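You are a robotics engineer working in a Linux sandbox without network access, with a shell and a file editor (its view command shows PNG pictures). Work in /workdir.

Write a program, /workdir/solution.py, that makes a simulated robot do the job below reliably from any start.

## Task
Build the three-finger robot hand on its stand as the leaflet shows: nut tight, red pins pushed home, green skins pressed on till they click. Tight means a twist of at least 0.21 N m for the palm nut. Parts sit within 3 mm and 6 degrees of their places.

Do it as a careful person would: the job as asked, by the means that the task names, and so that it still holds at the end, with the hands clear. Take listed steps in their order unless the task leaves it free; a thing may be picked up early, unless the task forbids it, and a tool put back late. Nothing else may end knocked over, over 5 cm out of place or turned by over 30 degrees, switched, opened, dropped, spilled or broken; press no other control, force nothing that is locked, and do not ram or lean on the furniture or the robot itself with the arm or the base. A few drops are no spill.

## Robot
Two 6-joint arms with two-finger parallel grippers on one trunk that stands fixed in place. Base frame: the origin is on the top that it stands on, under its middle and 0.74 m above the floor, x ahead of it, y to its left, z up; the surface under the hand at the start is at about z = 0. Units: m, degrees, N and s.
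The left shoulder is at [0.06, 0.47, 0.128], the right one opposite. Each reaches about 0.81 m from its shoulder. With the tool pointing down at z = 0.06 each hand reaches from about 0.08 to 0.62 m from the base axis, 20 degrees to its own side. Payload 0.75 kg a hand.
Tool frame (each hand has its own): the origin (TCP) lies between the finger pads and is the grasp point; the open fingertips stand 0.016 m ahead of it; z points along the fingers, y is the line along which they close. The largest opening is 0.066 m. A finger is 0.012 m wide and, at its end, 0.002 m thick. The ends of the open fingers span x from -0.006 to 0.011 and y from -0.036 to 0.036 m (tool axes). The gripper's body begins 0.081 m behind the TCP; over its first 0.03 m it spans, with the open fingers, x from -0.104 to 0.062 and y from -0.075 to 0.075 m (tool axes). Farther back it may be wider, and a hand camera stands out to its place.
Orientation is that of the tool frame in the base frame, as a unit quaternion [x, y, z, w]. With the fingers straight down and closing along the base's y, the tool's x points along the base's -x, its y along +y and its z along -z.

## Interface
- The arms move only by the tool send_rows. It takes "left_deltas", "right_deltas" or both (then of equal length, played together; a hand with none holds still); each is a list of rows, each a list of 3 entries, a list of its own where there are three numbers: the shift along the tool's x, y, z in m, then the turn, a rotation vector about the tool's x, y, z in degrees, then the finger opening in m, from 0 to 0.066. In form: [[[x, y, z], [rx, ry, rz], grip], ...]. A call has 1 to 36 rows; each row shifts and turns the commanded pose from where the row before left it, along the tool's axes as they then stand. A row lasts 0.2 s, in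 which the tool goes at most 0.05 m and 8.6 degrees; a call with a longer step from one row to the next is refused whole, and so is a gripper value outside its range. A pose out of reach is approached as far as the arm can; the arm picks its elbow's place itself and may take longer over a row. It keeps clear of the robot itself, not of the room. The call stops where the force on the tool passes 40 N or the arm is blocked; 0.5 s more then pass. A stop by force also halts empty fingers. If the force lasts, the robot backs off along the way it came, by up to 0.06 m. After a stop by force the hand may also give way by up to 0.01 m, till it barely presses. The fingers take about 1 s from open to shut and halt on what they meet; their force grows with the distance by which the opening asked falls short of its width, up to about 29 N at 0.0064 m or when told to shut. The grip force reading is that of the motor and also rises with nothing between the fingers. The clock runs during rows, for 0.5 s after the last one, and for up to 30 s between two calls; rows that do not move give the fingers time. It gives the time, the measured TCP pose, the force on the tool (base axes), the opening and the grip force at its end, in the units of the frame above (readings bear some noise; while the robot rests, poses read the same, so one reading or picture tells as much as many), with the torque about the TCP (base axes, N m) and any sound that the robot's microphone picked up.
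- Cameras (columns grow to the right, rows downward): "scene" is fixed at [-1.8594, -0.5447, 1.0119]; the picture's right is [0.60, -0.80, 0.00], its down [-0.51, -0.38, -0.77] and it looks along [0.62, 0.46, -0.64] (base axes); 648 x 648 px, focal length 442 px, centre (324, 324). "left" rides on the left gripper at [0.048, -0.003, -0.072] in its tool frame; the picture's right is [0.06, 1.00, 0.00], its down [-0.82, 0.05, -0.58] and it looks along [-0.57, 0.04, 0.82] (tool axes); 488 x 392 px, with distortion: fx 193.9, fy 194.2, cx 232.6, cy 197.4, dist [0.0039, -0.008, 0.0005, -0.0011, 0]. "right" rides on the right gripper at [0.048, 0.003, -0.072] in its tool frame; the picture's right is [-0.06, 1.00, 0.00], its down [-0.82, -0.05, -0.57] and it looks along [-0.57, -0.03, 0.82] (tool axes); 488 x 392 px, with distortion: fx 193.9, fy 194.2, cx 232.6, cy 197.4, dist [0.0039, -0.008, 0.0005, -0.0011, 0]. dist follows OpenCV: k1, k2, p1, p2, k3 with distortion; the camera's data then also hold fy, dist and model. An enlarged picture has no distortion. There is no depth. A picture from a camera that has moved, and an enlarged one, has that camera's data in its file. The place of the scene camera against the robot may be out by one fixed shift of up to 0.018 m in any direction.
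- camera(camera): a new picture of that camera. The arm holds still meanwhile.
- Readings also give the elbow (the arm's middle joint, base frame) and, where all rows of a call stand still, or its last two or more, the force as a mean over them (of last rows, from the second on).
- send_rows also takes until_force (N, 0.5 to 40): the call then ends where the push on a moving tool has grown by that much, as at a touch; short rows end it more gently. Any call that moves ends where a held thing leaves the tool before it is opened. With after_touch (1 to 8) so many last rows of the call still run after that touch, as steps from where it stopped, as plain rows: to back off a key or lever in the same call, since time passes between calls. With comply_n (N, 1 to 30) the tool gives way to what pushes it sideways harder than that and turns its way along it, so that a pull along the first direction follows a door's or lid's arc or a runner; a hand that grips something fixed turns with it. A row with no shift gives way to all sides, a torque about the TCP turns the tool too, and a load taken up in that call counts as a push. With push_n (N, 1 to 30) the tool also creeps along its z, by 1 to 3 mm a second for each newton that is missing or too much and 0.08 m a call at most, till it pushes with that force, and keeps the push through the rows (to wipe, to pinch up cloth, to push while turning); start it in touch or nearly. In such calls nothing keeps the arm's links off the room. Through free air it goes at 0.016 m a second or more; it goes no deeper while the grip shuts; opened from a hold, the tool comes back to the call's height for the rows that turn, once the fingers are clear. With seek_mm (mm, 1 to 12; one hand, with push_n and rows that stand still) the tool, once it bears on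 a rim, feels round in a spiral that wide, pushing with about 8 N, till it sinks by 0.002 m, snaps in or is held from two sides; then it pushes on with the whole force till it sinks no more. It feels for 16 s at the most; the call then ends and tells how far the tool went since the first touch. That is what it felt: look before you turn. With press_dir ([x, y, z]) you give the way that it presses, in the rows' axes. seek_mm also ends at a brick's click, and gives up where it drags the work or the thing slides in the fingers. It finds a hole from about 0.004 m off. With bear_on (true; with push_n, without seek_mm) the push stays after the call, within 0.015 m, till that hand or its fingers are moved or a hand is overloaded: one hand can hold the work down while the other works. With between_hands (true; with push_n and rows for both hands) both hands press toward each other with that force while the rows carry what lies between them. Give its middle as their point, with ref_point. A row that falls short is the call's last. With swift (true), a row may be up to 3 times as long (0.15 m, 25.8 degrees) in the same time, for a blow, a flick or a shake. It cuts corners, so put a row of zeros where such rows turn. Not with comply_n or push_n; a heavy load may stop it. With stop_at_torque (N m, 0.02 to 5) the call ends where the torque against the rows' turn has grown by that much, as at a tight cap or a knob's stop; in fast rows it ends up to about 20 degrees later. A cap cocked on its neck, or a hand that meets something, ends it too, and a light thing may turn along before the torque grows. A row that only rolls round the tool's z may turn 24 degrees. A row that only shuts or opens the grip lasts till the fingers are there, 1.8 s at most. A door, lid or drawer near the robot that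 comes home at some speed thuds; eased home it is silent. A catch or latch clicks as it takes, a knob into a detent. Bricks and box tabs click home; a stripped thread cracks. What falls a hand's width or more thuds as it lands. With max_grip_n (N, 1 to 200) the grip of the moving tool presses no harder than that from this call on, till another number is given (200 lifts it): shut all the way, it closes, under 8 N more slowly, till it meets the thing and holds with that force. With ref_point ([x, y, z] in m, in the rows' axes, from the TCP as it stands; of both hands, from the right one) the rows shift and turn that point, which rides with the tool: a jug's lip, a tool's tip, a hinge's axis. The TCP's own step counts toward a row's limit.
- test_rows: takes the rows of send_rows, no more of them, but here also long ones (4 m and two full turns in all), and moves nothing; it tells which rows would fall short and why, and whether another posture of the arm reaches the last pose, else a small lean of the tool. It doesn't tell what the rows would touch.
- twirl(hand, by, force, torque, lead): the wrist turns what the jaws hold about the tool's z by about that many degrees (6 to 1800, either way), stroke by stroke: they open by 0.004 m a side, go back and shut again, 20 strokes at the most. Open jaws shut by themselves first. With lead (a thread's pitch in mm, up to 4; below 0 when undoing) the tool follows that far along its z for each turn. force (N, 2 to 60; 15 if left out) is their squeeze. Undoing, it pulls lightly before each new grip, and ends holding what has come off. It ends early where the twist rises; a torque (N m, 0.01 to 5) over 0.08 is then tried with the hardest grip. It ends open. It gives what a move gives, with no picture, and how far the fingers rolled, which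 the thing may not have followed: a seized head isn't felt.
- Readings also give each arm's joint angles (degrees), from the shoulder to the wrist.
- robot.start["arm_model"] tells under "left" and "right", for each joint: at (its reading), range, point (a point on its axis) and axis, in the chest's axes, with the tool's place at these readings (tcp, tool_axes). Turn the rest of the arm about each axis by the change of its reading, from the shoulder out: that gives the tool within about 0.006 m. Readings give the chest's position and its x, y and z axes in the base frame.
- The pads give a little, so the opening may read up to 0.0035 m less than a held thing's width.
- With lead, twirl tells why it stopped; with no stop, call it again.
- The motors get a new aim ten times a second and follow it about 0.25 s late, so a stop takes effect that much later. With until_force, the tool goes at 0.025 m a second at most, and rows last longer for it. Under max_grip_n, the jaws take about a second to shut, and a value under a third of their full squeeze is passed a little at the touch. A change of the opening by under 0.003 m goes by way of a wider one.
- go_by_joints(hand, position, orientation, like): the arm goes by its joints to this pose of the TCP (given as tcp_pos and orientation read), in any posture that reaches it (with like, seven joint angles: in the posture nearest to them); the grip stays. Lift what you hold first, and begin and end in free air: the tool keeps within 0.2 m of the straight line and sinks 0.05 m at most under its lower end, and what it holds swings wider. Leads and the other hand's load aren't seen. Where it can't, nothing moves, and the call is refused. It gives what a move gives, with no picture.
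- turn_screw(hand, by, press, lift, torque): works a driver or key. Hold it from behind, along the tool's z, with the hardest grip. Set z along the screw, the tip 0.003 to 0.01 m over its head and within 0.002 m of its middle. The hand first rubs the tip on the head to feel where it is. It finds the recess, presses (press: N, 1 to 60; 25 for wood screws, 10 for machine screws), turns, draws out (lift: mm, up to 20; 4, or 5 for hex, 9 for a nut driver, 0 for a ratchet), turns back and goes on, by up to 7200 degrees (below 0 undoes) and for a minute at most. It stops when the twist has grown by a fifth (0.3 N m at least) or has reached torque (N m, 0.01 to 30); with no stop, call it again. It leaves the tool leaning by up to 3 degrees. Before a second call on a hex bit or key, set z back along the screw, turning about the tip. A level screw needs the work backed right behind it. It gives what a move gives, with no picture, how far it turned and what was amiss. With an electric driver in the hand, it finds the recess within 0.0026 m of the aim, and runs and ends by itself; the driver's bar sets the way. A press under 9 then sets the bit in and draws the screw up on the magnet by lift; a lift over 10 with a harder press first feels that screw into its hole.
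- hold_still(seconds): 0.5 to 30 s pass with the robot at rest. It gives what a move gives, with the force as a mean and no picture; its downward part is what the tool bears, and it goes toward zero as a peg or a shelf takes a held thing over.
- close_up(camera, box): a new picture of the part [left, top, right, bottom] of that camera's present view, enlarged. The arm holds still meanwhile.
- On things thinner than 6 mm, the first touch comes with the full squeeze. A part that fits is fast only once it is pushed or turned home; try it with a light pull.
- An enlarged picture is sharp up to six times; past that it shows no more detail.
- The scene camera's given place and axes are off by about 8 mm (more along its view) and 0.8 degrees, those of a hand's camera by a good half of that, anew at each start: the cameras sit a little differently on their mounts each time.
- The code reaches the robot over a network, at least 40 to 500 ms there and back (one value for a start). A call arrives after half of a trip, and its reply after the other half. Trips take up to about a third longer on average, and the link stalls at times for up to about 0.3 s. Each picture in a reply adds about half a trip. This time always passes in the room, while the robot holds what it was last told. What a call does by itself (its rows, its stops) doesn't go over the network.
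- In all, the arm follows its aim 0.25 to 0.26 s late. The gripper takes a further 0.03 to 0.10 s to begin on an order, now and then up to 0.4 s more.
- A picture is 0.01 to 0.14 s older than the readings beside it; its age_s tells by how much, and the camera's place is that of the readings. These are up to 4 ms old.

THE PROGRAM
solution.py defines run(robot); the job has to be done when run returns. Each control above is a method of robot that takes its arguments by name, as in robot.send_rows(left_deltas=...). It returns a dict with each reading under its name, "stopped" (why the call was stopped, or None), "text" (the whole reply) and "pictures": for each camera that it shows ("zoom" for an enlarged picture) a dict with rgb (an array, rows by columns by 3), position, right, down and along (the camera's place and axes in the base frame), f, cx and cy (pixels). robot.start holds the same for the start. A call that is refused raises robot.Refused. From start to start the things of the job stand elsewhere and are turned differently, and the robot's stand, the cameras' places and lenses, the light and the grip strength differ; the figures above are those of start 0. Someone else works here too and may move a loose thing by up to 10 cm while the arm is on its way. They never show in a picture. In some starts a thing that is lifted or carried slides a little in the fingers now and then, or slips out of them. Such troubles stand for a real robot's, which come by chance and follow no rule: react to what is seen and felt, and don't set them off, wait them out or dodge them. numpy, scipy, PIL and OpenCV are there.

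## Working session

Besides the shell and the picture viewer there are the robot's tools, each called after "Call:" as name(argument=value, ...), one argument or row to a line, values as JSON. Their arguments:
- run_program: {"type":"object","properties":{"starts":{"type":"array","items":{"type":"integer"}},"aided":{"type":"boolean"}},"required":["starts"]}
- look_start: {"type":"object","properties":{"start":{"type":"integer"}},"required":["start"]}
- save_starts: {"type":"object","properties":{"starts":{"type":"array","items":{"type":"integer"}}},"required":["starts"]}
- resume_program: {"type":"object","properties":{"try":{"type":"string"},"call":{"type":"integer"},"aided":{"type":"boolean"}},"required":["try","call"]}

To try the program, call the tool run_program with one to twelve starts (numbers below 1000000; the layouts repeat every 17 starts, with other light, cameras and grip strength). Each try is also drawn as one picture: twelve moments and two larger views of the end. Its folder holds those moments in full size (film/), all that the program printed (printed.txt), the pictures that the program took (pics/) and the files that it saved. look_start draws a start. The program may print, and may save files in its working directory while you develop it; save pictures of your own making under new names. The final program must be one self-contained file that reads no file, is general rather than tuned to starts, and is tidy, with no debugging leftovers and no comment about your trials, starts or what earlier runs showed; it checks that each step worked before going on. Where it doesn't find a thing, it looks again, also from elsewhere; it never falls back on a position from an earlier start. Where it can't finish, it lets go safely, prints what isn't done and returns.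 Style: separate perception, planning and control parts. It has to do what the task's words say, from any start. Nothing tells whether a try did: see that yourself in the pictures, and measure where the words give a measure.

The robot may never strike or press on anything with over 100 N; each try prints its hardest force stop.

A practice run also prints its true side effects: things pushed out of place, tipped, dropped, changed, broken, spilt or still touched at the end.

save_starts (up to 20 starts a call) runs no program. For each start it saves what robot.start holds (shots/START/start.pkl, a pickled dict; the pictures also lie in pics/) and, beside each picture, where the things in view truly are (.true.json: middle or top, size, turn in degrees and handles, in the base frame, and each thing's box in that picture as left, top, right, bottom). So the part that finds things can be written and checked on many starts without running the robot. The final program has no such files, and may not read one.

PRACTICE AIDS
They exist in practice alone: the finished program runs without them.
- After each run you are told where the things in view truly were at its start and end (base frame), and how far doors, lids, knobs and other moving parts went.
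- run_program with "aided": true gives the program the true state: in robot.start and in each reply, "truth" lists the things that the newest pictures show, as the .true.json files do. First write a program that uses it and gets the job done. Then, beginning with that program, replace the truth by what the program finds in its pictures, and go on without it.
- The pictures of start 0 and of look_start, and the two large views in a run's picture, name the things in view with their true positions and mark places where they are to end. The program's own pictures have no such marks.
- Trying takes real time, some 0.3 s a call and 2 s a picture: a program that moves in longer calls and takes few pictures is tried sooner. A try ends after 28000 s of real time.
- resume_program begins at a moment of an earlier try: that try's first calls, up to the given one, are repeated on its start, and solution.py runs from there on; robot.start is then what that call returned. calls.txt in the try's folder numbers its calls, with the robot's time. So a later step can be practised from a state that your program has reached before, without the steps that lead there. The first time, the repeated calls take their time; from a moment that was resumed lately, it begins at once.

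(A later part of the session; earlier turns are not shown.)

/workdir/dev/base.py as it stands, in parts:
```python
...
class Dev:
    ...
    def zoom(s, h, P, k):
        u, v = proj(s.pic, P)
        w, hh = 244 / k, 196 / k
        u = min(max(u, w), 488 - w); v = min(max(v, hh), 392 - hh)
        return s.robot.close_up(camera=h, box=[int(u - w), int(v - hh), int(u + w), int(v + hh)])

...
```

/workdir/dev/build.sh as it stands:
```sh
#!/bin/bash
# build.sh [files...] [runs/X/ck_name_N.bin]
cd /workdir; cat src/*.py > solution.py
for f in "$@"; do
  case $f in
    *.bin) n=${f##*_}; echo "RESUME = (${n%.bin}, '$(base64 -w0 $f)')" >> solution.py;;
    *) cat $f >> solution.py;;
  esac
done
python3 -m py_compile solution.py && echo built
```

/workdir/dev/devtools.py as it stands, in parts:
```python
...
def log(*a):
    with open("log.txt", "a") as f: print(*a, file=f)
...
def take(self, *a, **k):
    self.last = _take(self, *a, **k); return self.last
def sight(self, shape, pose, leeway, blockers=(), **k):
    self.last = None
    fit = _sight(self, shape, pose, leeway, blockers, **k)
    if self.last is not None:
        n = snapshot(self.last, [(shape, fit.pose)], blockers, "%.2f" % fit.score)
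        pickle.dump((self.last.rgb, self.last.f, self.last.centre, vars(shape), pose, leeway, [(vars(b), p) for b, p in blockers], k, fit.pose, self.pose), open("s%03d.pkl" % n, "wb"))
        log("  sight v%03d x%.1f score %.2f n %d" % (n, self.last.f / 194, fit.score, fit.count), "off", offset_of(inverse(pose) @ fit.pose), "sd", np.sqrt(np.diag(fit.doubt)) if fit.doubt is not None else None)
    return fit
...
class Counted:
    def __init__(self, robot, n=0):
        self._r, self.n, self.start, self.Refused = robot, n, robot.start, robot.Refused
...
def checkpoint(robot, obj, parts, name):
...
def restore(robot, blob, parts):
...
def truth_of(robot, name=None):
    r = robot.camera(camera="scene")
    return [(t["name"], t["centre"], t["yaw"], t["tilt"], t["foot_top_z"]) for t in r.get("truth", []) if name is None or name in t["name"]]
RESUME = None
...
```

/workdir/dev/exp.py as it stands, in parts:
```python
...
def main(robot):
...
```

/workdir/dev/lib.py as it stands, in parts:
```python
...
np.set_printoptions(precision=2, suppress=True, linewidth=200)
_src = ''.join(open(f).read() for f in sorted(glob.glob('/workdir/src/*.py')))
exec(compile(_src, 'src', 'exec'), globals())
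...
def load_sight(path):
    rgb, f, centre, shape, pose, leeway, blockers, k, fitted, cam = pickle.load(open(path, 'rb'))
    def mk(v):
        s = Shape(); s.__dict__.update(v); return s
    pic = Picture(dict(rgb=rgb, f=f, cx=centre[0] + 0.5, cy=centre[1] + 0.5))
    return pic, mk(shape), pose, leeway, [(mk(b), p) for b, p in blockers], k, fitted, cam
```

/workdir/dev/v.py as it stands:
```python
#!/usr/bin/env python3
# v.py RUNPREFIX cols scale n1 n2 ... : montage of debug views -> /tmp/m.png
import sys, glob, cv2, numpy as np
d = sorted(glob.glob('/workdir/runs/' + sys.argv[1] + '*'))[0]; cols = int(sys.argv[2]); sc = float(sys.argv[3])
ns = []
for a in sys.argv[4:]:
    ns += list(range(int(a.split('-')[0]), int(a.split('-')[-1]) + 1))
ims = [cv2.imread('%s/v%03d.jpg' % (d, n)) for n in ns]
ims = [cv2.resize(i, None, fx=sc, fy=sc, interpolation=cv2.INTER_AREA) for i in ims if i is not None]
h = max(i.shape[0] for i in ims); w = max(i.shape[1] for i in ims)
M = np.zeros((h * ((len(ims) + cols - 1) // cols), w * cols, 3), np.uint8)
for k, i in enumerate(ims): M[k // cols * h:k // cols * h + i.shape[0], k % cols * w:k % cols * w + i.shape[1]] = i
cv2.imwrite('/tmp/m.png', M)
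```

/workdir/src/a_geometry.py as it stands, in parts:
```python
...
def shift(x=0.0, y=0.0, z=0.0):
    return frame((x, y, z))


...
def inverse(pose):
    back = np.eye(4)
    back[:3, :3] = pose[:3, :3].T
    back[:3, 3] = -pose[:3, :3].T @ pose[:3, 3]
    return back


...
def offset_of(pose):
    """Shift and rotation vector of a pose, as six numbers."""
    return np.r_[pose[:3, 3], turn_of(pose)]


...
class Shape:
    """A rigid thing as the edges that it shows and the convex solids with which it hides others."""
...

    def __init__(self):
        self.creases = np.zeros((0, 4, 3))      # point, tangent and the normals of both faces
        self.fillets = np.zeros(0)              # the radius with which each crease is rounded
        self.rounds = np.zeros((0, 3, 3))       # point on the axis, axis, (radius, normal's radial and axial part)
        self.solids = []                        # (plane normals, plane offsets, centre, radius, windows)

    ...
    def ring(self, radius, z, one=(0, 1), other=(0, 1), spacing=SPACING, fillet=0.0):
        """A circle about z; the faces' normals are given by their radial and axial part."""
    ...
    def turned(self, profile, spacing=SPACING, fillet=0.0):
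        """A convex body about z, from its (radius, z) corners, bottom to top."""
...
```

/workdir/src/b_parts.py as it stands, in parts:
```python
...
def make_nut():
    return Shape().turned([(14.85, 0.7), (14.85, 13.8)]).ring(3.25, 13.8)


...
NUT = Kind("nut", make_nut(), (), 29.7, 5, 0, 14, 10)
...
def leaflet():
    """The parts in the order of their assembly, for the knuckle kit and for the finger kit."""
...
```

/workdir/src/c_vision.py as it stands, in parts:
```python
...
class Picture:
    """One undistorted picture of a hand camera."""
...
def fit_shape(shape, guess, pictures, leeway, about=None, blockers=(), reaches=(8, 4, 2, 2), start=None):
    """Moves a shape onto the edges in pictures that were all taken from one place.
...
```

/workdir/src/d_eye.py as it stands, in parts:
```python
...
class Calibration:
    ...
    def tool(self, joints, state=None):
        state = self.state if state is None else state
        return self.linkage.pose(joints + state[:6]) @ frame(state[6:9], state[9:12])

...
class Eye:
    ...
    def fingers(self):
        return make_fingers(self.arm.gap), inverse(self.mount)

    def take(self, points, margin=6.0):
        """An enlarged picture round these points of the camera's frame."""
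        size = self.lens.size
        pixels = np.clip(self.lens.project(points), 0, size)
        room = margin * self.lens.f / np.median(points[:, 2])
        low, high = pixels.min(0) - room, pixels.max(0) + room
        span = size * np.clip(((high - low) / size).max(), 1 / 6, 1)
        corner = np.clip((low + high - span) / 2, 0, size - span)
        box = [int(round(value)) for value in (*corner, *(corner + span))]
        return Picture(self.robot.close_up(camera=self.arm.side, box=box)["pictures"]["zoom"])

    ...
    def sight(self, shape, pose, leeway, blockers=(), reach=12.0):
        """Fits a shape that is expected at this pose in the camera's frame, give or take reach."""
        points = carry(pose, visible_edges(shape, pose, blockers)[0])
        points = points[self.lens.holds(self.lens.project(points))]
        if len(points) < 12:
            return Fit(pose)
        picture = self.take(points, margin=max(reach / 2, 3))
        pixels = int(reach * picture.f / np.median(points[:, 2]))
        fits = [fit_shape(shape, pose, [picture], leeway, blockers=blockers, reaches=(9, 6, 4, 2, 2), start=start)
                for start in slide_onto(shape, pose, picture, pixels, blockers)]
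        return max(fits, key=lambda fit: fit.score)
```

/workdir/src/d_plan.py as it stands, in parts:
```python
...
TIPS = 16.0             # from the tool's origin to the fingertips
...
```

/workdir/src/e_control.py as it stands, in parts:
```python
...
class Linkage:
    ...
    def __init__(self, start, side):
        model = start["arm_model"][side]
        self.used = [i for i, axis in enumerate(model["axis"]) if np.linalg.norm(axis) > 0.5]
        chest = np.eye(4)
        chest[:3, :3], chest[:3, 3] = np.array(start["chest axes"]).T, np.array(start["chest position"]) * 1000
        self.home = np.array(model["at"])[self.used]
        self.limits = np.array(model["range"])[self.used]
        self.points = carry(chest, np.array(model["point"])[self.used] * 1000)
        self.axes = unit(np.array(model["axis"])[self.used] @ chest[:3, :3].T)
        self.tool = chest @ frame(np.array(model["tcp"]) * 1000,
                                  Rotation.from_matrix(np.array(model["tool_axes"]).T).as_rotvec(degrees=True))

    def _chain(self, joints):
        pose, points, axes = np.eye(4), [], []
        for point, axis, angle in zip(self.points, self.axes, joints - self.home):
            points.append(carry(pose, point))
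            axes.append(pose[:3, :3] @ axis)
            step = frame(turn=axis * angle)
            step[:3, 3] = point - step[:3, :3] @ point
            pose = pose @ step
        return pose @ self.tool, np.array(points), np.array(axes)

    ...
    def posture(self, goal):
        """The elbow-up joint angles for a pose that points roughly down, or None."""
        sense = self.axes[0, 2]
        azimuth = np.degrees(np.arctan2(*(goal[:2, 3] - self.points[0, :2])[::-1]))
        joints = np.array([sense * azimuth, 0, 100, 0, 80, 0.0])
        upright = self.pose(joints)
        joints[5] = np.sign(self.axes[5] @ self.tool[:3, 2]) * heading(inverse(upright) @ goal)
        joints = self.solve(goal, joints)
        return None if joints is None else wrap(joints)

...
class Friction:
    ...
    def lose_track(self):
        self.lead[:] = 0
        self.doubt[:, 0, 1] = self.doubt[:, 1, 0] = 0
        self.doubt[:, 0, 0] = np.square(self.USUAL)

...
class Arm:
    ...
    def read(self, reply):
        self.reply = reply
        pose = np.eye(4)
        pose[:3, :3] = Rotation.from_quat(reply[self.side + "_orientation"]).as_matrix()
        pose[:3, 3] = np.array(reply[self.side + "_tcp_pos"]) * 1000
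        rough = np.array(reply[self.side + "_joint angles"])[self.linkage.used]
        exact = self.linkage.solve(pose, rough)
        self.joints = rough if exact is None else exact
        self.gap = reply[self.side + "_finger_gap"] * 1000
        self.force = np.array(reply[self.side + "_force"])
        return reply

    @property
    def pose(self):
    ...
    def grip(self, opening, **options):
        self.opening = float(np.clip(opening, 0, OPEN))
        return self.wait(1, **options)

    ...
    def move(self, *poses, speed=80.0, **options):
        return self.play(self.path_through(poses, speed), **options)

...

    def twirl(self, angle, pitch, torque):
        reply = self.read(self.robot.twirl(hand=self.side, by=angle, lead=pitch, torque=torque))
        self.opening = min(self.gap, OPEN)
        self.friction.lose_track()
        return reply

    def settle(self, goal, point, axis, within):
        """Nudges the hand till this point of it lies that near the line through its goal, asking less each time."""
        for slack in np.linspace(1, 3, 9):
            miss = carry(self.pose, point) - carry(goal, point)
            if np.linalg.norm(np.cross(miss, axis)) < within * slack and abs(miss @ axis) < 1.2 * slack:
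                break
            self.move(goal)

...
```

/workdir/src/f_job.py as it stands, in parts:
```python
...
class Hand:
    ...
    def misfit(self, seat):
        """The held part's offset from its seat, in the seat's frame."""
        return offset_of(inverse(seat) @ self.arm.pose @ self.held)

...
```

View /tmp/m.png

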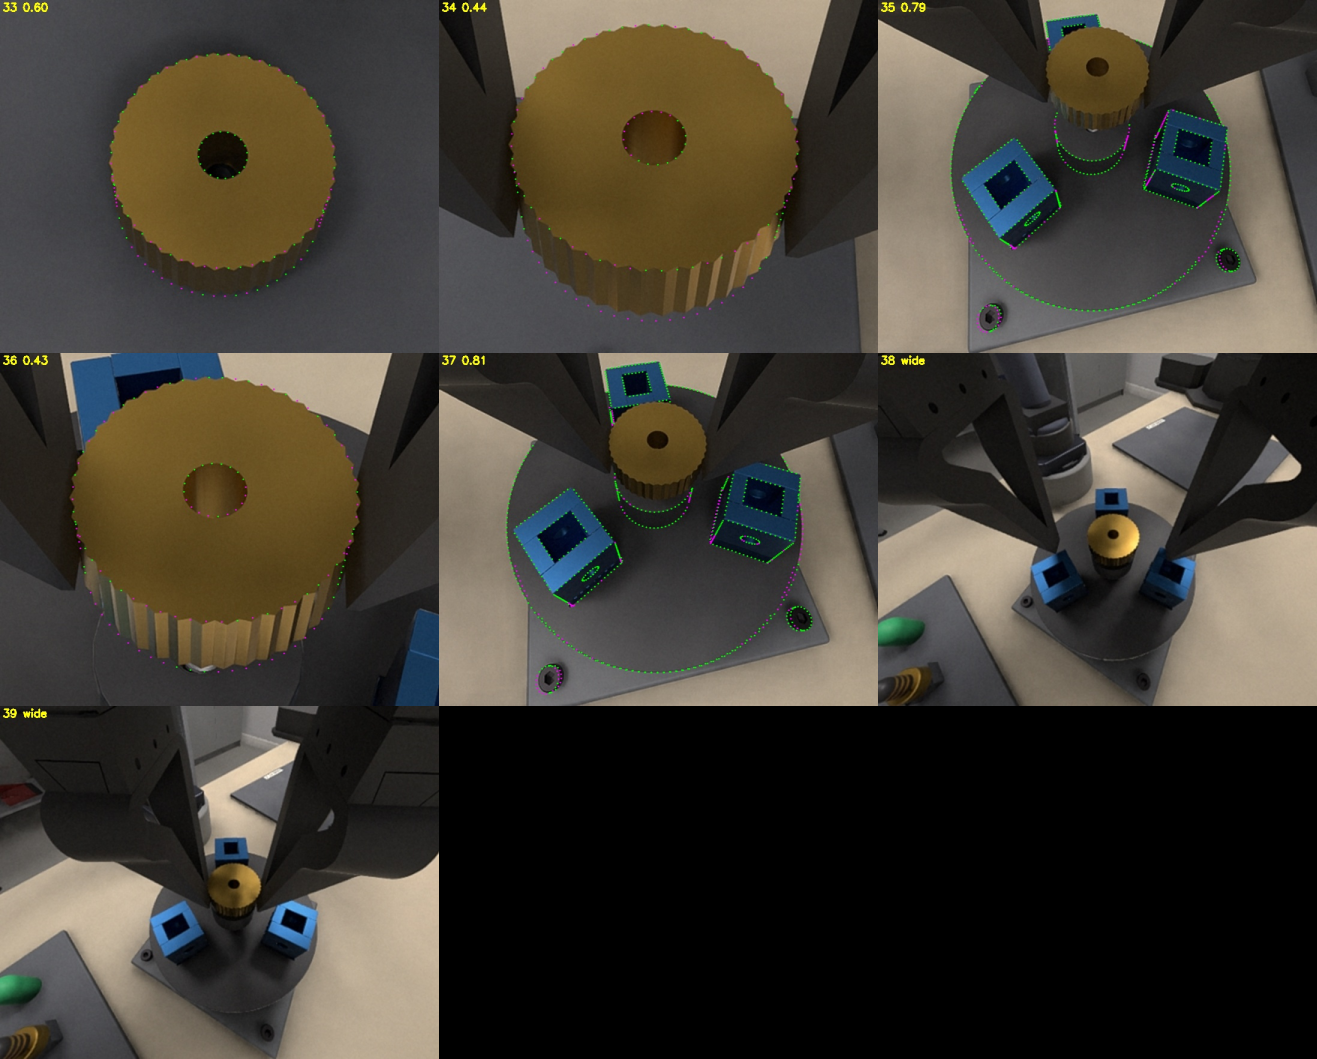

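```bash
cd /workdir
cat > dev/sub.py <<'EOF'
def sub(p, a, b):
    p = '/workdir/' + p
    s = open(p).read(); assert s.count(a) == 1, (p, s.count(a), a); open(p, 'w').write(s.replace(a, b))
A, B, C, D, P, E, F = ['src/' + n + '.py' for n in 'a_geometry b_parts c_vision d_eye d_plan e_control f_job'.split()]
EOF
cat > /tmp/t.py <<'EOF'
exec(open('/workdir/dev/lib.py').read())
ims=[]
for run,n in (('016_start1',33),('016_start1',34),('016_start1',36),('016_start2',37)):
    pic, shape, pose, leeway, bl, k, fitted, cam = load_sight('/workdir/runs/%s/s%03d.pkl'%(run,n))
    ppm=pic.f/pose[2,3]
    for fin in (3,4,5):
      s=fin/ppm
      rgb=cv2.resize(pic.rgb,None,fx=s,fy=s,interpolation=cv2.INTER_AREA)
      p2=Picture(dict(rgb=rgb,f=pic.f*s,cx=(pic.centre[0]+.5)*s,cy=(pic.centre[1]+.5)*s))
      best=[]
      for r in (14.6,14.7,14.8,14.9):
        for b in (0.7,1.2,1.7):
          for bore in (3.15,3.3):
            sh=Shape().turned([(r,b),(r,13.8)]).ring(bore,13.8)
            f=fit_shape(sh,fitted,[p2],(2,2,2,1,1,.01),blockers=bl,reaches=(4,2,2))
            best.append((round(float(f.score),2),r,b,bore,offset_of(inverse(fitted)@f.pose)[:3].round(2).tolist()))
      print(run,n,'%.1f'%ppm,fin,sorted(best)[::-1][:3])
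EOF
python3 /tmp/t.py; ls runs/016_start1/ck*
```

```text
016_start1 33 7.7 3 [(0.97, 14.8, 1.2, 3.3, [0.01, -0.05, 0.46]), (0.97, 14.8, 1.2, 3.15, [0.01, -0.07, 0.52]), (0.97, 14.7, 1.2, 3.3, [0.0, -0.36, 1.27])]
016_start1 33 7.7 4 [(0.96, 14.9, 1.7, 3.3, [0.04, 0.16, -0.2]), (0.96, 14.9, 1.7, 3.15, [0.04, 0.14, -0.15]), (0.96, 14.9, 1.2, 3.3, [0.06, 0.29, -0.36])]
016_start1 33 7.7 5 [(0.9, 14.8, 1.7, 3.15, [0.03, -0.17, 0.68]), (0.89, 14.9, 1.7, 3.3, [0.03, 0.18, -0.24]), (0.89, 14.9, 1.7, 3.15, [0.03, 0.17, -0.17])]
016_start1 34 9.6 3 [(0.98, 14.9, 1.7, 3.3, [0.06, 0.64, -0.82]), (0.98, 14.9, 1.7, 3.15, [0.06, 0.63, -0.8]), (0.96, 14.9, 1.2, 3.3, [0.05, 0.8, -0.98])]
016_start1 34 9.6 4 [(0.92, 14.9, 1.7, 3.3, [0.07, 0.59, -0.75]), (0.92, 14.9, 1.7, 3.15, [0.07, 0.58, -0.73]), (0.87, 14.9, 1.2, 3.3, [0.04, 0.71, -0.88])]
016_start1 34 9.6 5 [(0.82, 14.8, 1.7, 3.3, [0.07, 0.19, -0.14]), (0.8, 14.9, 1.7, 3.3, [0.04, 0.49, -0.64]), (0.77, 14.7, 1.7, 3.3, [0.05, -0.08, 0.34])]
016_start1 36 9.6 3 [(0.9, 14.9, 1.7, 3.3, [-0.06, 0.29, -0.45]), (0.9, 14.8, 1.7, 3.15, [-0.03, 0.04, 0.05]), (0.89, 14.9, 1.7, 3.15, [-0.05, 0.27, -0.4])]
016_start1 36 9.6 4 [(0.93, 14.9, 1.7, 3.3, [-0.03, 0.19, -0.33]), (0.93, 14.8, 1.7, 3.3, [0.02, -0.01, 0.09]), (0.93, 14.7, 1.7, 3.3, [0.03, -0.32, 0.61])]
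016_start1 36 9.6 5 [(0.87, 14.8, 1.7, 3.3, [0.02, -0.02, 0.1]), (0.86, 14.9, 1.7, 3.3, [-0.04, 0.17, -0.31]), (0.84, 14.7, 1.7, 3.3, [0.03, -0.32, 0.61])]
016_start2 37 8.0 3 [(0.96, 14.9, 0.7, 3.3, [-0.02, 0.29, -0.51]), (0.96, 14.9, 0.7, 3.15, [0.0, 0.45, -0.65]), (0.96, 14.7, 1.7, 3.3, [0.03, -0.33, 1.07])]
016_start2 37 8.0 4 [(0.94, 14.9, 1.2, 3.3, [0.01, 0.36, -0.55]), (0.94, 14.9, 1.2, 3.15, [0.01, 0.35, -0.5]), (0.94, 14.7, 1.2, 3.3, [0.03, -0.21, 0.97])]
016_start2 37 8.0 5 [(0.87, 14.9, 1.7, 3.3, [0.04, 0.24, -0.4]), (0.87, 14.8, 1.7, 3.15, [0.03, -0.05, 0.41]), (0.87, 14.7, 1.7, 3.15, [0.04, -0.34, 1.19])]
runs/016_start1/ck_cover_118.bin
runs/016_start1/ck_knuckle_32.bin
runs/016_start1/ck_knuckle_60.bin
runs/016_start1/ck_knuckle_91.bin
runs/016_start1/ck_nutaimed_137.bin
runs/016_start1/ck_nutpushed_139.bin
```

```bash
cd /workdir && python3 - <<'EOF'
exec(open('dev/sub.py').read())
sub(A,'''    def __init__(self):
        self.creases''','''    def __init__(self, detail=12.0):
        self.detail = detail                    # the most pixels to a millimetre at which its edges look smooth
        self.creases''')
sub(B,"Shape().turned([(14.85, 0.7), (14.85, 13.8)]).ring(3.25, 13.8)","Shape(detail=3.5).turned([(14.8, 1.8), (14.8, 13.9)]).ring(3.25, 13.9)")
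sub(D,'''    def take(self, points, margin=6.0):''','''    def take(self, points, margin=6.0, detail=12.0):''')
sub(D,'''        room = margin * self.lens.f / np.median(points[:, 2])
        low, high = pixels.min(0) - room, pixels.max(0) + room
        span = size * np.clip(((high - low) / size).max(), 1 / 6, 1)
''','''        scale = self.lens.f / np.median(points[:, 2])
        low, high = pixels.min(0) - margin * scale, pixels.max(0) + margin * scale
        span = size * np.clip(max(*((high - low) / size), scale / detail), 1 / 6, 1)
''')
sub(D,"self.take(points, margin=max(reach / 2, 3))","self.take(points, max(reach / 2, 3), shape.detail)")
s=open(E).read()
i=s.index("    def twirl(self"); j=s.index("    def settle(")
s=s[:i]+'''    def roll(self, angle, pace, rest=2, **options):
        """Turns the last joint alone, clockwise as the tool points, by this many degrees a row."""
        count, command = int(np.ceil(abs(angle) / pace)), self.joints + self.friction.lead
        steps = [angle / count] * count + [0.0] * rest
        for first in range(0, len(steps), 36):
            rows = [[[0, 0, 0], [0, 0, step], self.opening / 1000] for step in steps[first:first + 36]]
            if self.read(self.robot.send_rows(**{self.side + "_deltas": rows}, **options))["stopped"]:
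                self.friction.lose_track()
                return False
        command[5] += angle * self.linkage.handedness
        self.friction.lead = command - self.joints
        return True

'''+s[j:]
s=s.replace('''    def _chain(self''','''        self.handedness = np.sign(self.axes[5] @ self.tool[:3, 2])

    def _chain(self''').replace(".as_rotvec(degrees=True))\n\n        self.handedness",".as_rotvec(degrees=True))\n        self.handedness")
s=s.replace("joints[5] = np.sign(self.axes[5] @ self.tool[:3, 2]) * heading","joints[5] = self.handedness * heading")
s=s.replace('''        return reply

    @property''','''        self.twist = np.array(reply[self.side + "_torque"]) @ pose[:3, 2]
        return reply

    @property''')
open(E,'w').write(s)
EOF
cat > dev/exp2.py <<'EOF'

def main(robot):
    palm, digits = leaflet()
    parts = palm + digits
    robot = Counted(robot, RESUME[0])
    L, R = restore(robot, RESUME[1], parts)
    for h in (L, R): h.arm.linkage.handedness = np.sign(h.arm.linkage.axes[5] @ h.arm.linkage.tool[:3, 2])
    arm, nut = L.arm, palm[4]
    seat = L.stand @ nut.seat
    def note(tag):
        r = arm.reply
        extra = [l for l in r["text"].split("\n") if not l.startswith(("left", "right", "chest", "clock", "truth"))]
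        log(tag, "j6 %.2f" % arm.joints[5], "lead6 %.2f" % arm.friction.lead[5], "twist %.3f" % arm.twist, "F", arm.force, "mis", L.misfit(seat)[:3], "gap %.1f" % arm.gap, r["left_grasp_force"], extra)
    log("limits", arm.linkage.limits[5], arm.linkage.handedness)
    arm.move(arm.pose, free=False); note("eased")
    def height():
        back = inverse(L.eye.pose)
        fit = L.eye.sight(NUT.shape, back @ seat @ shift(z=height.last), (0.5, 0.5, 3, 0.3, 0.3, 0.01), [L.eye.fingers()], reach=4)
        height.last = offset_of(inverse(back @ seat) @ fit.pose)[2]
        log("HEIGHT %.2f" % height.last, truth_of(robot, "nut"))
    height.last = 5.5
    for stroke in range(9):
        a = arm.joints[5] + 160
        for k in range(4):
            ok = arm.roll(a / 4, 6 if height.last > 1.2 else 3, stop_at_torque=0.15); note("fwd")
            if not ok: break
        if not ok: break
        arm.grip(38); note("open")
        arm.roll(-(120 - arm.joints[5]), 20); note("back")
        height()
        goal = arm.pose.copy()
        goal[:3, 3] = (seat @ shift(z=height.last + NUT.tips + 1 + TIPS))[:3, 3]
        arm.move(goal); arm.settle(goal, (0, 0, TIPS), (0, 0, 1), 0.6); note("centred")
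        arm.grip(0); note("shut")
    checkpoint(robot, (L, R), parts, "nutstop")
    for k in range(10):
        arm.roll(1.0, 1.0, rest=3); note("step")
        if abs(arm.friction.lead[5]) > 3: break
    log(truth_of(robot))
EOF
dev/build.sh dev/devtools.py dev/exp2.py runs/016_start1/ck_nutpushed_139.bin
```

```text
built
```

Call:
resume_program(
  try="016_start1",
  call=139,
  aided=true,
)

```text
start 1: the program ran to its end; ended at 512 s after 108 calls; force stops 0; side effects: rh knob is still touched; picture: runs/017_start1/film.png
truly, at the start (base frame, m): palm stand middle [0.159, -0.057, 0.042], turned -75.0 degrees; palm cover middle [0.153, 0.257, 0.019], turned -94.0 degrees; knuckle middle [0.055, 0.292, 0.028], turned -94.0 degrees; finger link middle [0.225, -0.205, 0.042], turned -90.0 degrees; hinge pin middle [0.168, -0.205, 0.014], turned -90.0 degrees; knuckle middle [0.05, 0.227, 0.028], turned -94.0 degrees; finger link middle [0.224, -0.267, 0.042], turned -90.0 degrees; hinge pin middle [0.167, -0.267, 0.014], turned -90.0 degrees; knuckle middle [0.045, 0.161, 0.028], turned -94.0 degrees; finger link middle [0.224, -0.329, 0.042], turned -90.0 degrees; hinge pin middle [0.167, -0.329, 0.014], turned -90.0 degrees; palm nut middle [0.162, 0.15, 0.014], turned -94.0 degrees; fingertip skin middle [0.069, -0.204, 0.02], turned -90.0 degrees; fingertip skin middle [0.068, -0.266, 0.02], turned -90.0 degrees; fingertip skin middle [0.068, -0.328, 0.02], turned -90.0 degrees; backdrop cloth middle [0.324, 0.408, 0.02], its own corners [[0.223, 0.483, 0.005], [0.269, 0.387, 0.001], [0.374, 0.317, 0.001], [0.364, 0.528, 0.001]], 28% lying open
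truly, at the end (base frame, m): palm stand middle [0.159, -0.057, 0.042], turned -75.0 degrees; palm cover middle [0.159, -0.056, 0.062], turned 165.0 degrees; knuckle middle [0.196, -0.047, 0.061], turned -165.0 degrees; finger link middle [0.225, -0.205, 0.042], turned -90.0 degrees; hinge pin middle [0.168, -0.205, 0.014], turned -90.0 degrees; knuckle middle [0.132, -0.029, 0.061], turned -45.0 degrees; finger link middle [0.224, -0.267, 0.042], turned -90.0 degrees; hinge pin middle [0.167, -0.267, 0.014], turned -90.0 degrees; knuckle middle [0.149, -0.093, 0.061], turned -105.0 degrees; finger link middle [0.224, -0.329, 0.042], turned -90.0 degrees; hinge pin middle [0.167, -0.329, 0.014], turned -90.0 degrees; palm nut middle [0.159, -0.057, 0.08], turned -106.0 degrees; fingertip skin middle [0.069, -0.204, 0.02], turned -90.0 degrees; fingertip skin middle [0.068, -0.266, 0.02], turned -90.0 degrees; fingertip skin middle [0.068, -0.328, 0.02], turned -90.0 degrees; finger kit board middle [0.144, -0.267, 0.015], turned -90.0 degrees
```

```bash
cd /workdir; ls runs | tail -1; grep -v -E "^    t|sight" runs/017*/log.txt | cut -c1-230
```

```text
017_start1
limits [-175.  175.] -1.0
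eased j6 79.97 lead6 -0.02 twist -0.004 F [  1.6 -11.    1.7] mis [ 0.01 -0.36  5.45] gap 29.3 21.2 []
fwd j6 19.97 lead6 -0.01 twist -0.013 F [ 0.4 -8.2 -0.8] mis [-0.07 -0.9   5.35] gap 29.3 20.9 []
fwd j6 -39.60 lead6 -0.44 twist -0.092 F [ 0.4  1.8 -2.7] mis [-0.56 -1.02  5.16] gap 29.3 20.7 []
fwd j6 -99.56 lead6 -0.47 twist -0.068 F [ 0.9 -4.4 -3. ] mis [-0.89 -0.58  5.05] gap 29.3 21.1 []
fwd j6 -159.50 lead6 -0.52 twist -0.094 F [ 0.4  2.5 -5.1] mis [-0.76 -0.26  5.05] gap 29.3 20.9 []
open j6 -159.44 lead6 -0.58 twist -0.009 F [ 0.2 -1.   1. ] mis [-0.17 -0.31  5.02] gap 38.2 0.1 []
back j6 119.15 lead6 0.27 twist 0.016 F [ 1.8 -9.5  2.6] mis [-0.64  0.83  5.34] gap 38.2 0.1 []
HEIGHT 5.24 [('palm nut', [0.159, -0.057, 0.085], 28.0, 0, [0.078, 0.092])]
centred j6 119.11 lead6 -0.05 twist 0.014 F [  2.7 -12.9   3. ] mis [ 0.28 -0.62  6.74] gap 38.2 0.0 []
shut j6 119.03 lead6 0.02 twist -0.026 F [ 0.5 -2.5  0.3] mis [-0.65 -0.48  6.77] gap 28.2 20.8 []
fwd j6 49.79 lead6 -0.49 twist -0.045 F [-2.6  8.5 -0.3] mis [-0.8   0.19  6.36] gap 27.8 21.1 []
fwd j6 -20.06 lead6 -0.40 twist -0.082 F [  1.2 -11.5   4.8] mis [-0.04  0.31  6.44] gap 27.3 20.5 []
fwd j6 -89.95 lead6 -0.26 twist -0.055 F [-0.2  8.  -0.3] mis [ 0.43 -0.34  6.45] gap 27.2 21.8 []
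fwd j6 -159.78 lead6 -0.20 twist -0.052 F [  2.7 -17.    4.6] mis [-0.27 -1.24  6.15] gap 27.2 20.8 []
open j6 -159.79 lead6 -0.18 twist 0.031 F [ 0.  -0.4  0.8] mis [ 0.27 -1.3   6.14] gap 38.2 0.0 []
back j6 119.47 lead6 0.35 twist 0.035 F [ 1.3 -9.   2.1] mis [-0.9   0.06  6.56] gap 38.2 0.0 []
HEIGHT 4.41 [('palm nut', [0.159, -0.057, 0.085], 101.0, 0, [0.078, 0.092])]
centred j6 119.46 lead6 -0.10 twist 0.014 F [-1.3  5.8 -2.4] mis [0.24 0.04 4.96] gap 38.2 0.0 []
shut j6 119.35 lead6 0.01 twist 0.026 F [-1.7  9.2  0.4] mis [-0.24 -0.05  5.17] gap 27.4 20.8 []
fwd j6 50.33 lead6 -0.81 twist -0.078 F [ 0.5 -1.3  0.4] mis [ 0.26 -0.64  5.16] gap 27.2 20.6 []
fwd j6 -19.59 lead6 -0.73 twist -0.016 F [-1.3  4.6  0.9] mis [-0.29 -0.99  5.07] gap 27.2 20.7 []
fwd j6 -89.76 lead6 -0.39 twist -0.053 F [-1.1  1.7  0.1] mis [-0.81 -0.58  4.76] gap 27.2 21.0 []
fwd j6 -159.66 lead6 -0.33 twist -0.046 F [-1.2  7.7 -0.8] mis [-0.65 -0.01  4.66] gap 27.2 21.3 []
open j6 -159.66 lead6 -0.33 twist -0.044 F [  1.4 -10.    3.9] mis [-0.97 -0.38  4.37] gap 38.2 0.1 []
back j6 119.61 lead6 0.06 twist 0.013 F [-2.4  7.1 -2.8] mis [-0.24  0.22  4.66] gap 38.2 0.0 []
HEIGHT 3.70 [('palm nut', [0.159, -0.057, 0.084], -173.0, 0, [0.077, 0.091])]
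centred j6 119.60 lead6 -0.03 twist 0.024 F [-1.6  5.6 -2.5] mis [-0.2  -0.    5.16] gap 38.2 0.0 []
shut j6 119.50 lead6 0.08 twist 0.001 F [ 0.  -2.2 -0.4] mis [-0.63 -0.35  5.27] gap 28.1 21.0 []
fwd j6 50.33 lead6 -0.63 twist -0.046 F [-3.  13.2 -3.2] mis [-0.41 -0.18  5.17] gap 27.2 20.8 []
fwd j6 -19.75 lead6 -0.42 twist -0.046 F [-0.3  5.  -1. ] mis [ 0.12 -0.26  5.05] gap 27.2 21.2 []
fwd j6 -89.45 lead6 -0.60 twist -0.052 F [  2.2 -13.2   2.8] mis [ 0.01 -0.8   4.96] gap 27.2 20.9 []
fwd j6 -159.41 lead6 -0.51 twist -0.034 F [ 1.6 -7.   1.7] mis [-0.62 -1.12  4.87] gap 27.0 20.9 []
open j6 -159.37 lead6 -0.55 twist -0.014 F [  2.1 -10.5   2.9] mis [-0.94 -1.61  4.57] gap 38.1 0.1 []
back j6 119.61 lead6 -0.16 twist 0.034 F [ 0.3  4.9 -2.4] mis [-0.19  0.4   3.76] gap 38.1 0.0 []
HEIGHT 2.90 [('palm nut', [0.159, -0.057, 0.083], -83.0, 0, [0.076, 0.09])]
centred j6 119.98 lead6 -0.21 twist -0.005 F [-2.1  8.4 -3.7] mis [-0.48  0.29  3.47] gap 38.1 0.0 []
shut j6 119.87 lead6 -0.10 twist 0.008 F [-0.3  0.8  1. ] mis [0.09 0.18 3.58] gap 27.6 20.9 []
fwd j6 50.38 lead6 -0.58 twist -0.045 F [-2.   6.3 -1.1] mis [ 0.45 -0.59  3.57] gap 27.2 20.5 []
fwd j6 -19.51 lead6 -0.65 twist -0.065 F [-1.9  4.2  0.2] mis [-0.43 -1.04  3.17] gap 27.2 20.9 []
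fwd j6 -89.50 lead6 -0.64 twist -0.074 F [-2.3  4.7 -0.2] mis [-1.09 -0.51  3.06] gap 27.2 20.9 []
fwd j6 -159.68 lead6 -0.42 twist -0.067 F [ 0.8 -4.6  0. ] mis [-0.82  0.25  2.96] gap 27.0 21.1 []
open j6 -159.74 lead6 -0.36 twist -0.008 F [ 0.6 -2.1  0.7] mis [-0.19  0.22  2.93] gap 38.1 0.1 []
back j6 119.69 lead6 -0.05 twist -0.007 F [-1.6  1.4 -0.7] mis [-0.8   0.55  3.96] gap 38.1 0.1 []
HEIGHT 2.31 [('palm nut', [0.159, -0.057, 0.082], 7.0, 0, [0.075, 0.089])]
centred j6 119.52 lead6 0.07 twist -0.032 F [-0.5 -0.7 -0.9] mis [ 0.25 -0.4   3.78] gap 38.1 0.0 []
shut j6 119.45 lead6 0.14 twist 0.037 F [-1.7  4.4 -0.2] mis [-0.57  0.08  3.98] gap 27.9 20.9 []
fwd j6 50.37 lead6 -0.64 twist -0.007 F [-0.3 -1.1 -0.6] mis [-0.32  0.07  3.76] gap 27.2 20.4 []
fwd j6 -19.79 lead6 -0.34 twist -0.046 F [  2.7 -15.9   5. ] mis [-0.04 -0.27  3.56] gap 27.2 21.2 []
fwd j6 -89.48 lead6 -0.52 twist -0.043 F [ 0.8 -8.3  2.1] mis [-0.19 -0.62  3.17] gap 27.2 21.1 []
fwd j6 -158.76 lead6 -1.10 twist -0.072 F [  1.8 -12.6   4.5] mis [-0.46 -0.5   3.06] gap 27.0 21.3 []
open j6 -158.91 lead6 -0.95 twist 0.012 F [ 0.8 -1.   0.2] mis [ 0.1  -0.47  3.05] gap 38.1 0.1 []
back j6 118.88 lead6 0.18 twist 0.006 F [  0.8 -10.3   2. ] mis [-0.34  0.77  4.06] gap 38.1 0.0 []
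HEIGHT 1.73 [('palm nut', [0.159, -0.057, 0.082], 98.0, 0, [0.075, 0.089])]
centred j6 118.94 lead6 -0.12 twist -0.001 F [ 0.3  1.2 -1. ] mis [-0.05  0.45  3.28] gap 38.1 0.0 []
shut j6 118.91 lead6 -0.09 twist -0.018 F [ 1.  -5.5 -0.5] mis [-0.29  0.04  3.29] gap 27.8 20.6 []
fwd j6 49.93 lead6 -0.84 twist -0.064 F [ 1.  -1.  -0.5] mis [ 0.14 -0.52  3.17] gap 27.2 21.2 []
fwd j6 -20.08 lead6 -0.56 twist -0.064 F [  1.  -12.7   3.5] mis [-0.42 -0.9   3.17] gap 27.2 21.8 []
fwd j6 -89.45 lead6 -0.92 twist -0.072 F [  2.5 -12.9   3.1] mis [-0.99 -0.66  2.95] gap 27.0 21.2 []
fwd j6 -159.39 lead6 -0.70 twist -0.025 F [ 1.8 -9.   1.9] mis [-0.87 -0.01  2.76] gap 27.0 21.5 []
open j6 -159.37 lead6 -0.72 twist 0.003 F [ 0.4 -1.   0.1] mis [0.05 0.   2.84] gap 38.1 0.1 []
back j6 119.18 lead6 0.10 twist 0.037 F [-0.2 -6.5  2. ] mis [-0.92  0.96  3.46] gap 38.1 0.1 []
HEIGHT 1.04 [('palm nut', [0.159, -0.057, 0.081], -172.0, 0, [0.074, 0.088])]
centred j6 119.10 lead6 -0.04 twist -0.066 F [-1.5  7.  -2.6] mis [-0.24  0.04  2.68] gap 38.1 0.1 []
shut j6 119.18 lead6 -0.12 twist 0.040 F [-0.4  0.2 -0.4] mis [-0.64  0.01  2.7 ] gap 27.9 20.9 []
fwd j6 50.08 lead6 -0.81 twist -0.070 F [-1.4  2.7  0.7] mis [-0.26 -0.01  2.57] gap 27.2 21.1 []
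fwd j6 -19.97 lead6 -0.55 twist 0.001 F [ 1.  -7.2  2. ] mis [-0.08 -0.35  2.37] gap 27.2 20.5 []
fwd j6 -89.70 lead6 -0.62 twist -0.032 F [ 1.2 -9.4  2.1] mis [-0.2  -0.64  2.16] gap 27.0 21.3 []
fwd j6 -159.58 lead6 -0.54 twist -0.005 F [-1.2  3.4  0.3] mis [-0.56 -0.42  2.16] gap 27.0 21.3 []
open j6 -159.57 lead6 -0.54 twist 0.012 F [ 0.2 -1.  -0.2] mis [ 0.01 -0.39  2.15] gap 38.1 0.0 []
back j6 119.65 lead6 -0.19 twist -0.016 F [ 1.  -8.3  0.7] mis [-0.61  1.01  1.97] gap 38.1 0.2 []
HEIGHT 0.14 [('palm nut', [0.159, -0.057, 0.08], -82.0, 0, [0.073, 0.087])]
centred j6 119.58 lead6 -0.01 twist -0.015 F [-2.8 11.2 -4. ] mis [-0.17  0.86  2.28] gap 38.1 0.0 []
shut j6 119.54 lead6 0.03 twist 0.031 F [ 1.5 -6.2  0.6] mis [-0.24  0.3   2.39] gap 27.8 21.3 []
fwd j6 92.89 lead6 0.00 twist 0.165 F [ 0.8 -2.3  0.3] mis [ 0.61 -0.2   2.27] gap 27.0 20.8 ['stopped in row 10 (left hand): the torque grew by the amount asked; the commanded pose is now the measured one']
CHECKPOINT nutstop 236
step j6 93.01 lead6 -1.11 twist -0.086 F [ 0.1 -2.2  1.6] mis [ 0.61 -0.2   2.27] gap 27.0 20.8 []
step j6 92.15 lead6 -1.26 twist -0.123 F [  1.5 -11.6   6.5] mis [ 0.54 -0.3   2.18] gap 27.0 20.8 []
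step j6 91.46 lead6 -1.56 twist -0.166 F [ 0.4 -3.6  2. ] mis [ 0.55 -0.31  2.18] gap 27.0 20.8 []
step j6 90.60 lead6 -1.70 twist -0.225 F [ 0.7 -3.1  1.3] mis [ 0.59 -0.32  2.17] gap 27.0 21.3 []
step j6 89.28 lead6 -1.38 twist -0.208 F [-3.1 14.3 -1.8] mis [ 0.66 -0.31  2.28] gap 27.0 21.5 []
step j6 88.63 lead6 -1.74 twist -0.196 F [-0.3 -3.7  0.8] mis [ 0.71 -0.32  2.27] gap 27.0 20.9 []
step j6 87.60 lead6 -1.71 twist -0.244 F [ 0.2 -3.3  1.7] mis [ 0.71 -0.33  2.27] gap 27.0 21.4 []
step j6 86.41 lead6 -1.52 twist -0.229 F [-2.7 15.  -1.7] mis [ 0.68 -0.33  2.28] gap 27.0 20.9 []
step j6 85.83 lead6 -1.94 twist -0.237 F [-1.1 -3.2  2.6] mis [ 0.65 -0.44  2.28] gap 27.0 20.8 []
step j6 85.04 lead6 -2.14 twist -0.256 F [ 0.9 -2.9  1.8] mis [ 0.66 -0.44  2.28] gap 27.2 21.1 []
[('palm stand', [0.159, -0.057, 0.042], -75.0, 0, [0.0, 0.083]), ('palm cover', [0.159, -0.056, 0.062], 165.0, 0, [0.05, 0.073]), ('knuckle', [0.196, -0.047, 0.061], -165.0, 0, [0.04, 0.081]), ('finger link', [0.225, -0.205, 0.042
```

```bash
cd /workdir
tail -14 runs/017_start1/calls.txt; ls runs/017_start1/ck*; python3 dev/v.py 017_start1 4 0.45 1-8
```

```text
234 491.1 s send_rows
235 492.1 s send_rows
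236 496.4 s send_rows
237 498.1 s send_rows
238 499.6 s send_rows
239 501.1 s send_rows
240 502.5 s send_rows
241 504.0 s send_rows
242 505.5 s send_rows
243 507.0 s send_rows
244 508.6 s send_rows
245 510.1 s send_rows
246 511.6 s send_rows
247 511.7 s camera
runs/017_start1/ck_nutstop_236.bin
```

View /tmp/m.png

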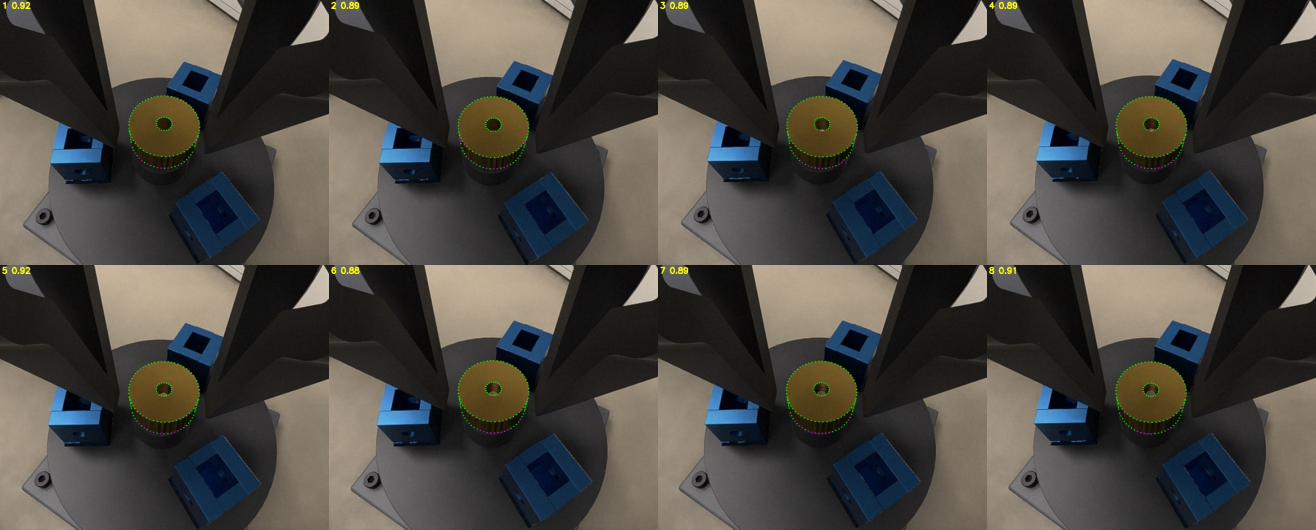

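```bash
cd /workdir && cat > dev/exp2.py <<'EOF'

def main(robot):
    palm, digits = leaflet()
    parts = palm + digits
    robot = Counted(robot, RESUME[0])
    L, R = restore(robot, RESUME[1], parts)
    arm, nut = L.arm, palm[4]
    seat = L.stand @ nut.seat
    def note(tag, truth=False):
        r = arm.reply
        extra = [l for l in r["text"].split("\n") if not l.startswith(("left", "right", "chest", "clock", "truth"))]
        t = [(n[0][5:], n[2]) for n in truth_of(robot, "palm")] if truth else ""
        log(tag, "j6 %.2f" % arm.joints[5], "lead6 %.2f" % arm.friction.lead[5], "twist %.3f" % arm.twist, "gap %.1f" % arm.gap, r["left_grasp_force"], extra or "", t)
    note("start", True)
    for k in range(16):
        arm.roll(3.0, 1.0, rest=3); note("step", k % 2)
        if abs(arm.friction.lead[5]) > 3.3: break
    checkpoint(robot, (L, R), parts, "nutstep")
EOF
dev/build.sh dev/devtools.py dev/exp2.py runs/017_start1/ck_nutstop_236.bin
```

```text
built
```

Call:
resume_program(
  try="017_start1",
  call=236,
  aided=true,
)

```text
start 1: the program ran to its end; ended at 530 s after 25 calls; force stops 0; side effects: rh knob is still touched; picture: runs/018_start1/film.png
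truly, at the start (base frame, m): palm stand middle [0.159, -0.057, 0.042], turned -75.0 degrees; palm cover middle [0.153, 0.257, 0.019], turned -94.0 degrees; knuckle middle [0.055, 0.292, 0.028], turned -94.0 degrees; finger link middle [0.225, -0.205, 0.042], turned -90.0 degrees; hinge pin middle [0.168, -0.205, 0.014], turned -90.0 degrees; knuckle middle [0.05, 0.227, 0.028], turned -94.0 degrees; finger link middle [0.224, -0.267, 0.042], turned -90.0 degrees; hinge pin middle [0.167, -0.267, 0.014], turned -90.0 degrees; knuckle middle [0.045, 0.161, 0.028], turned -94.0 degrees; finger link middle [0.224, -0.329, 0.042], turned -90.0 degrees; hinge pin middle [0.167, -0.329, 0.014], turned -90.0 degrees; palm nut middle [0.162, 0.15, 0.014], turned -94.0 degrees; fingertip skin middle [0.069, -0.204, 0.02], turned -90.0 degrees; fingertip skin middle [0.068, -0.266, 0.02], turned -90.0 degrees; fingertip skin middle [0.068, -0.328, 0.02], turned -90.0 degrees; backdrop cloth middle [0.324, 0.408, 0.02], its own corners [[0.223, 0.483, 0.005], [0.269, 0.387, 0.001], [0.374, 0.317, 0.001], [0.364, 0.528, 0.001]], 28% lying open
truly, at the end (base frame, m): palm stand middle [0.159, -0.057, 0.042], turned -75.0 degrees; palm cover middle [0.159, -0.056, 0.062], turned 165.0 degrees; knuckle middle [0.196, -0.047, 0.061], turned -165.0 degrees; finger link middle [0.225, -0.205, 0.042], turned -90.0 degrees; hinge pin middle [0.168, -0.205, 0.014], turned -90.0 degrees; sensor core middle [0.113, -0.205, 0.026], turned -90.0 degrees; knuckle middle [0.132, -0.029, 0.061], turned -45.0 degrees; finger link middle [0.224, -0.267, 0.042], turned -90.0 degrees; hinge pin middle [0.167, -0.267, 0.014], turned -90.0 degrees; knuckle middle [0.149, -0.093, 0.061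], turned -105.0 degrees; finger link middle [0.224, -0.329, 0.042], turned -90.0 degrees; hinge pin middle [0.167, -0.329, 0.014], turned -90.0 degrees; palm nut middle [0.159, -0.057, 0.08], turned -116.0 degrees; fingertip skin middle [0.069, -0.204, 0.02], turned -90.0 degrees; fingertip skin middle [0.068, -0.266, 0.02], turned -90.0 degrees; fingertip skin middle [0.068, -0.328, 0.02], turned -90.0 degrees
```

```bash
cd /workdir; ls runs | tail -1; grep -v -E "^    t|sight" runs/018*/log.txt | cut -c1-230
```

```text
018_start1
start j6 92.89 lead6 0.00 twist 0.165 gap 27.0 21.7 ['stopped in row 10 (left hand): the torque grew by the amount asked; the commanded pose is now the measured one'] [('stand', -75.0), ('cover', 165.0), ('nut', -99.0)]
step j6 91.39 lead6 -1.50 twist -0.173 gap 27.0 21.2  
step j6 88.58 lead6 -1.69 twist -0.235 gap 27.0 21.8  [('stand', -75.0), ('cover', 165.0), ('nut', -103.0)]
step j6 85.70 lead6 -1.81 twist -0.226 gap 27.0 20.9  
step j6 83.03 lead6 -2.14 twist -0.307 gap 27.2 21.2  [('stand', -75.0), ('cover', 165.0), ('nut', -108.0)]
step j6 80.22 lead6 -2.32 twist -0.287 gap 27.2 20.4  
step j6 76.97 lead6 -2.07 twist -0.367 gap 27.2 20.8  [('stand', -75.0), ('cover', 165.0), ('nut', -112.0)]
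step j6 74.01 lead6 -2.11 twist -0.394 gap 27.6 20.8  
step j6 71.04 lead6 -2.15 twist -0.293 gap 27.9 21.1  [('stand', -75.0), ('cover', 165.0), ('nut', -114.0)]
step j6 68.00 lead6 -2.11 twist -0.317 gap 28.2 20.9  
step j6 64.76 lead6 -1.87 twist -0.331 gap 28.5 20.7  [('stand', -75.0), ('cover', 165.0), ('nut', -115.0)]
step j6 61.87 lead6 -1.98 twist -0.291 gap 28.6 21.1  
step j6 58.78 lead6 -1.89 twist -0.292 gap 28.7 20.6  [('stand', -75.0), ('cover', 165.0), ('nut', -115.0)]
step j6 54.45 lead6 -0.56 twist -0.003 gap 28.3 21.1  
step j6 52.03 lead6 -1.14 twist -0.067 gap 27.9 21.0  [('stand', -75.0), ('cover', 165.0), ('nut', -116.0)]
step j6 49.28 lead6 -1.39 twist -0.182 gap 27.6 21.0  
step j6 46.45 lead6 -1.56 twist -0.193 gap 27.0 21.0  [('stand', -75.0), ('cover', 165.0), ('nut', -116.0)]
CHECKPOINT nutstep 261
```

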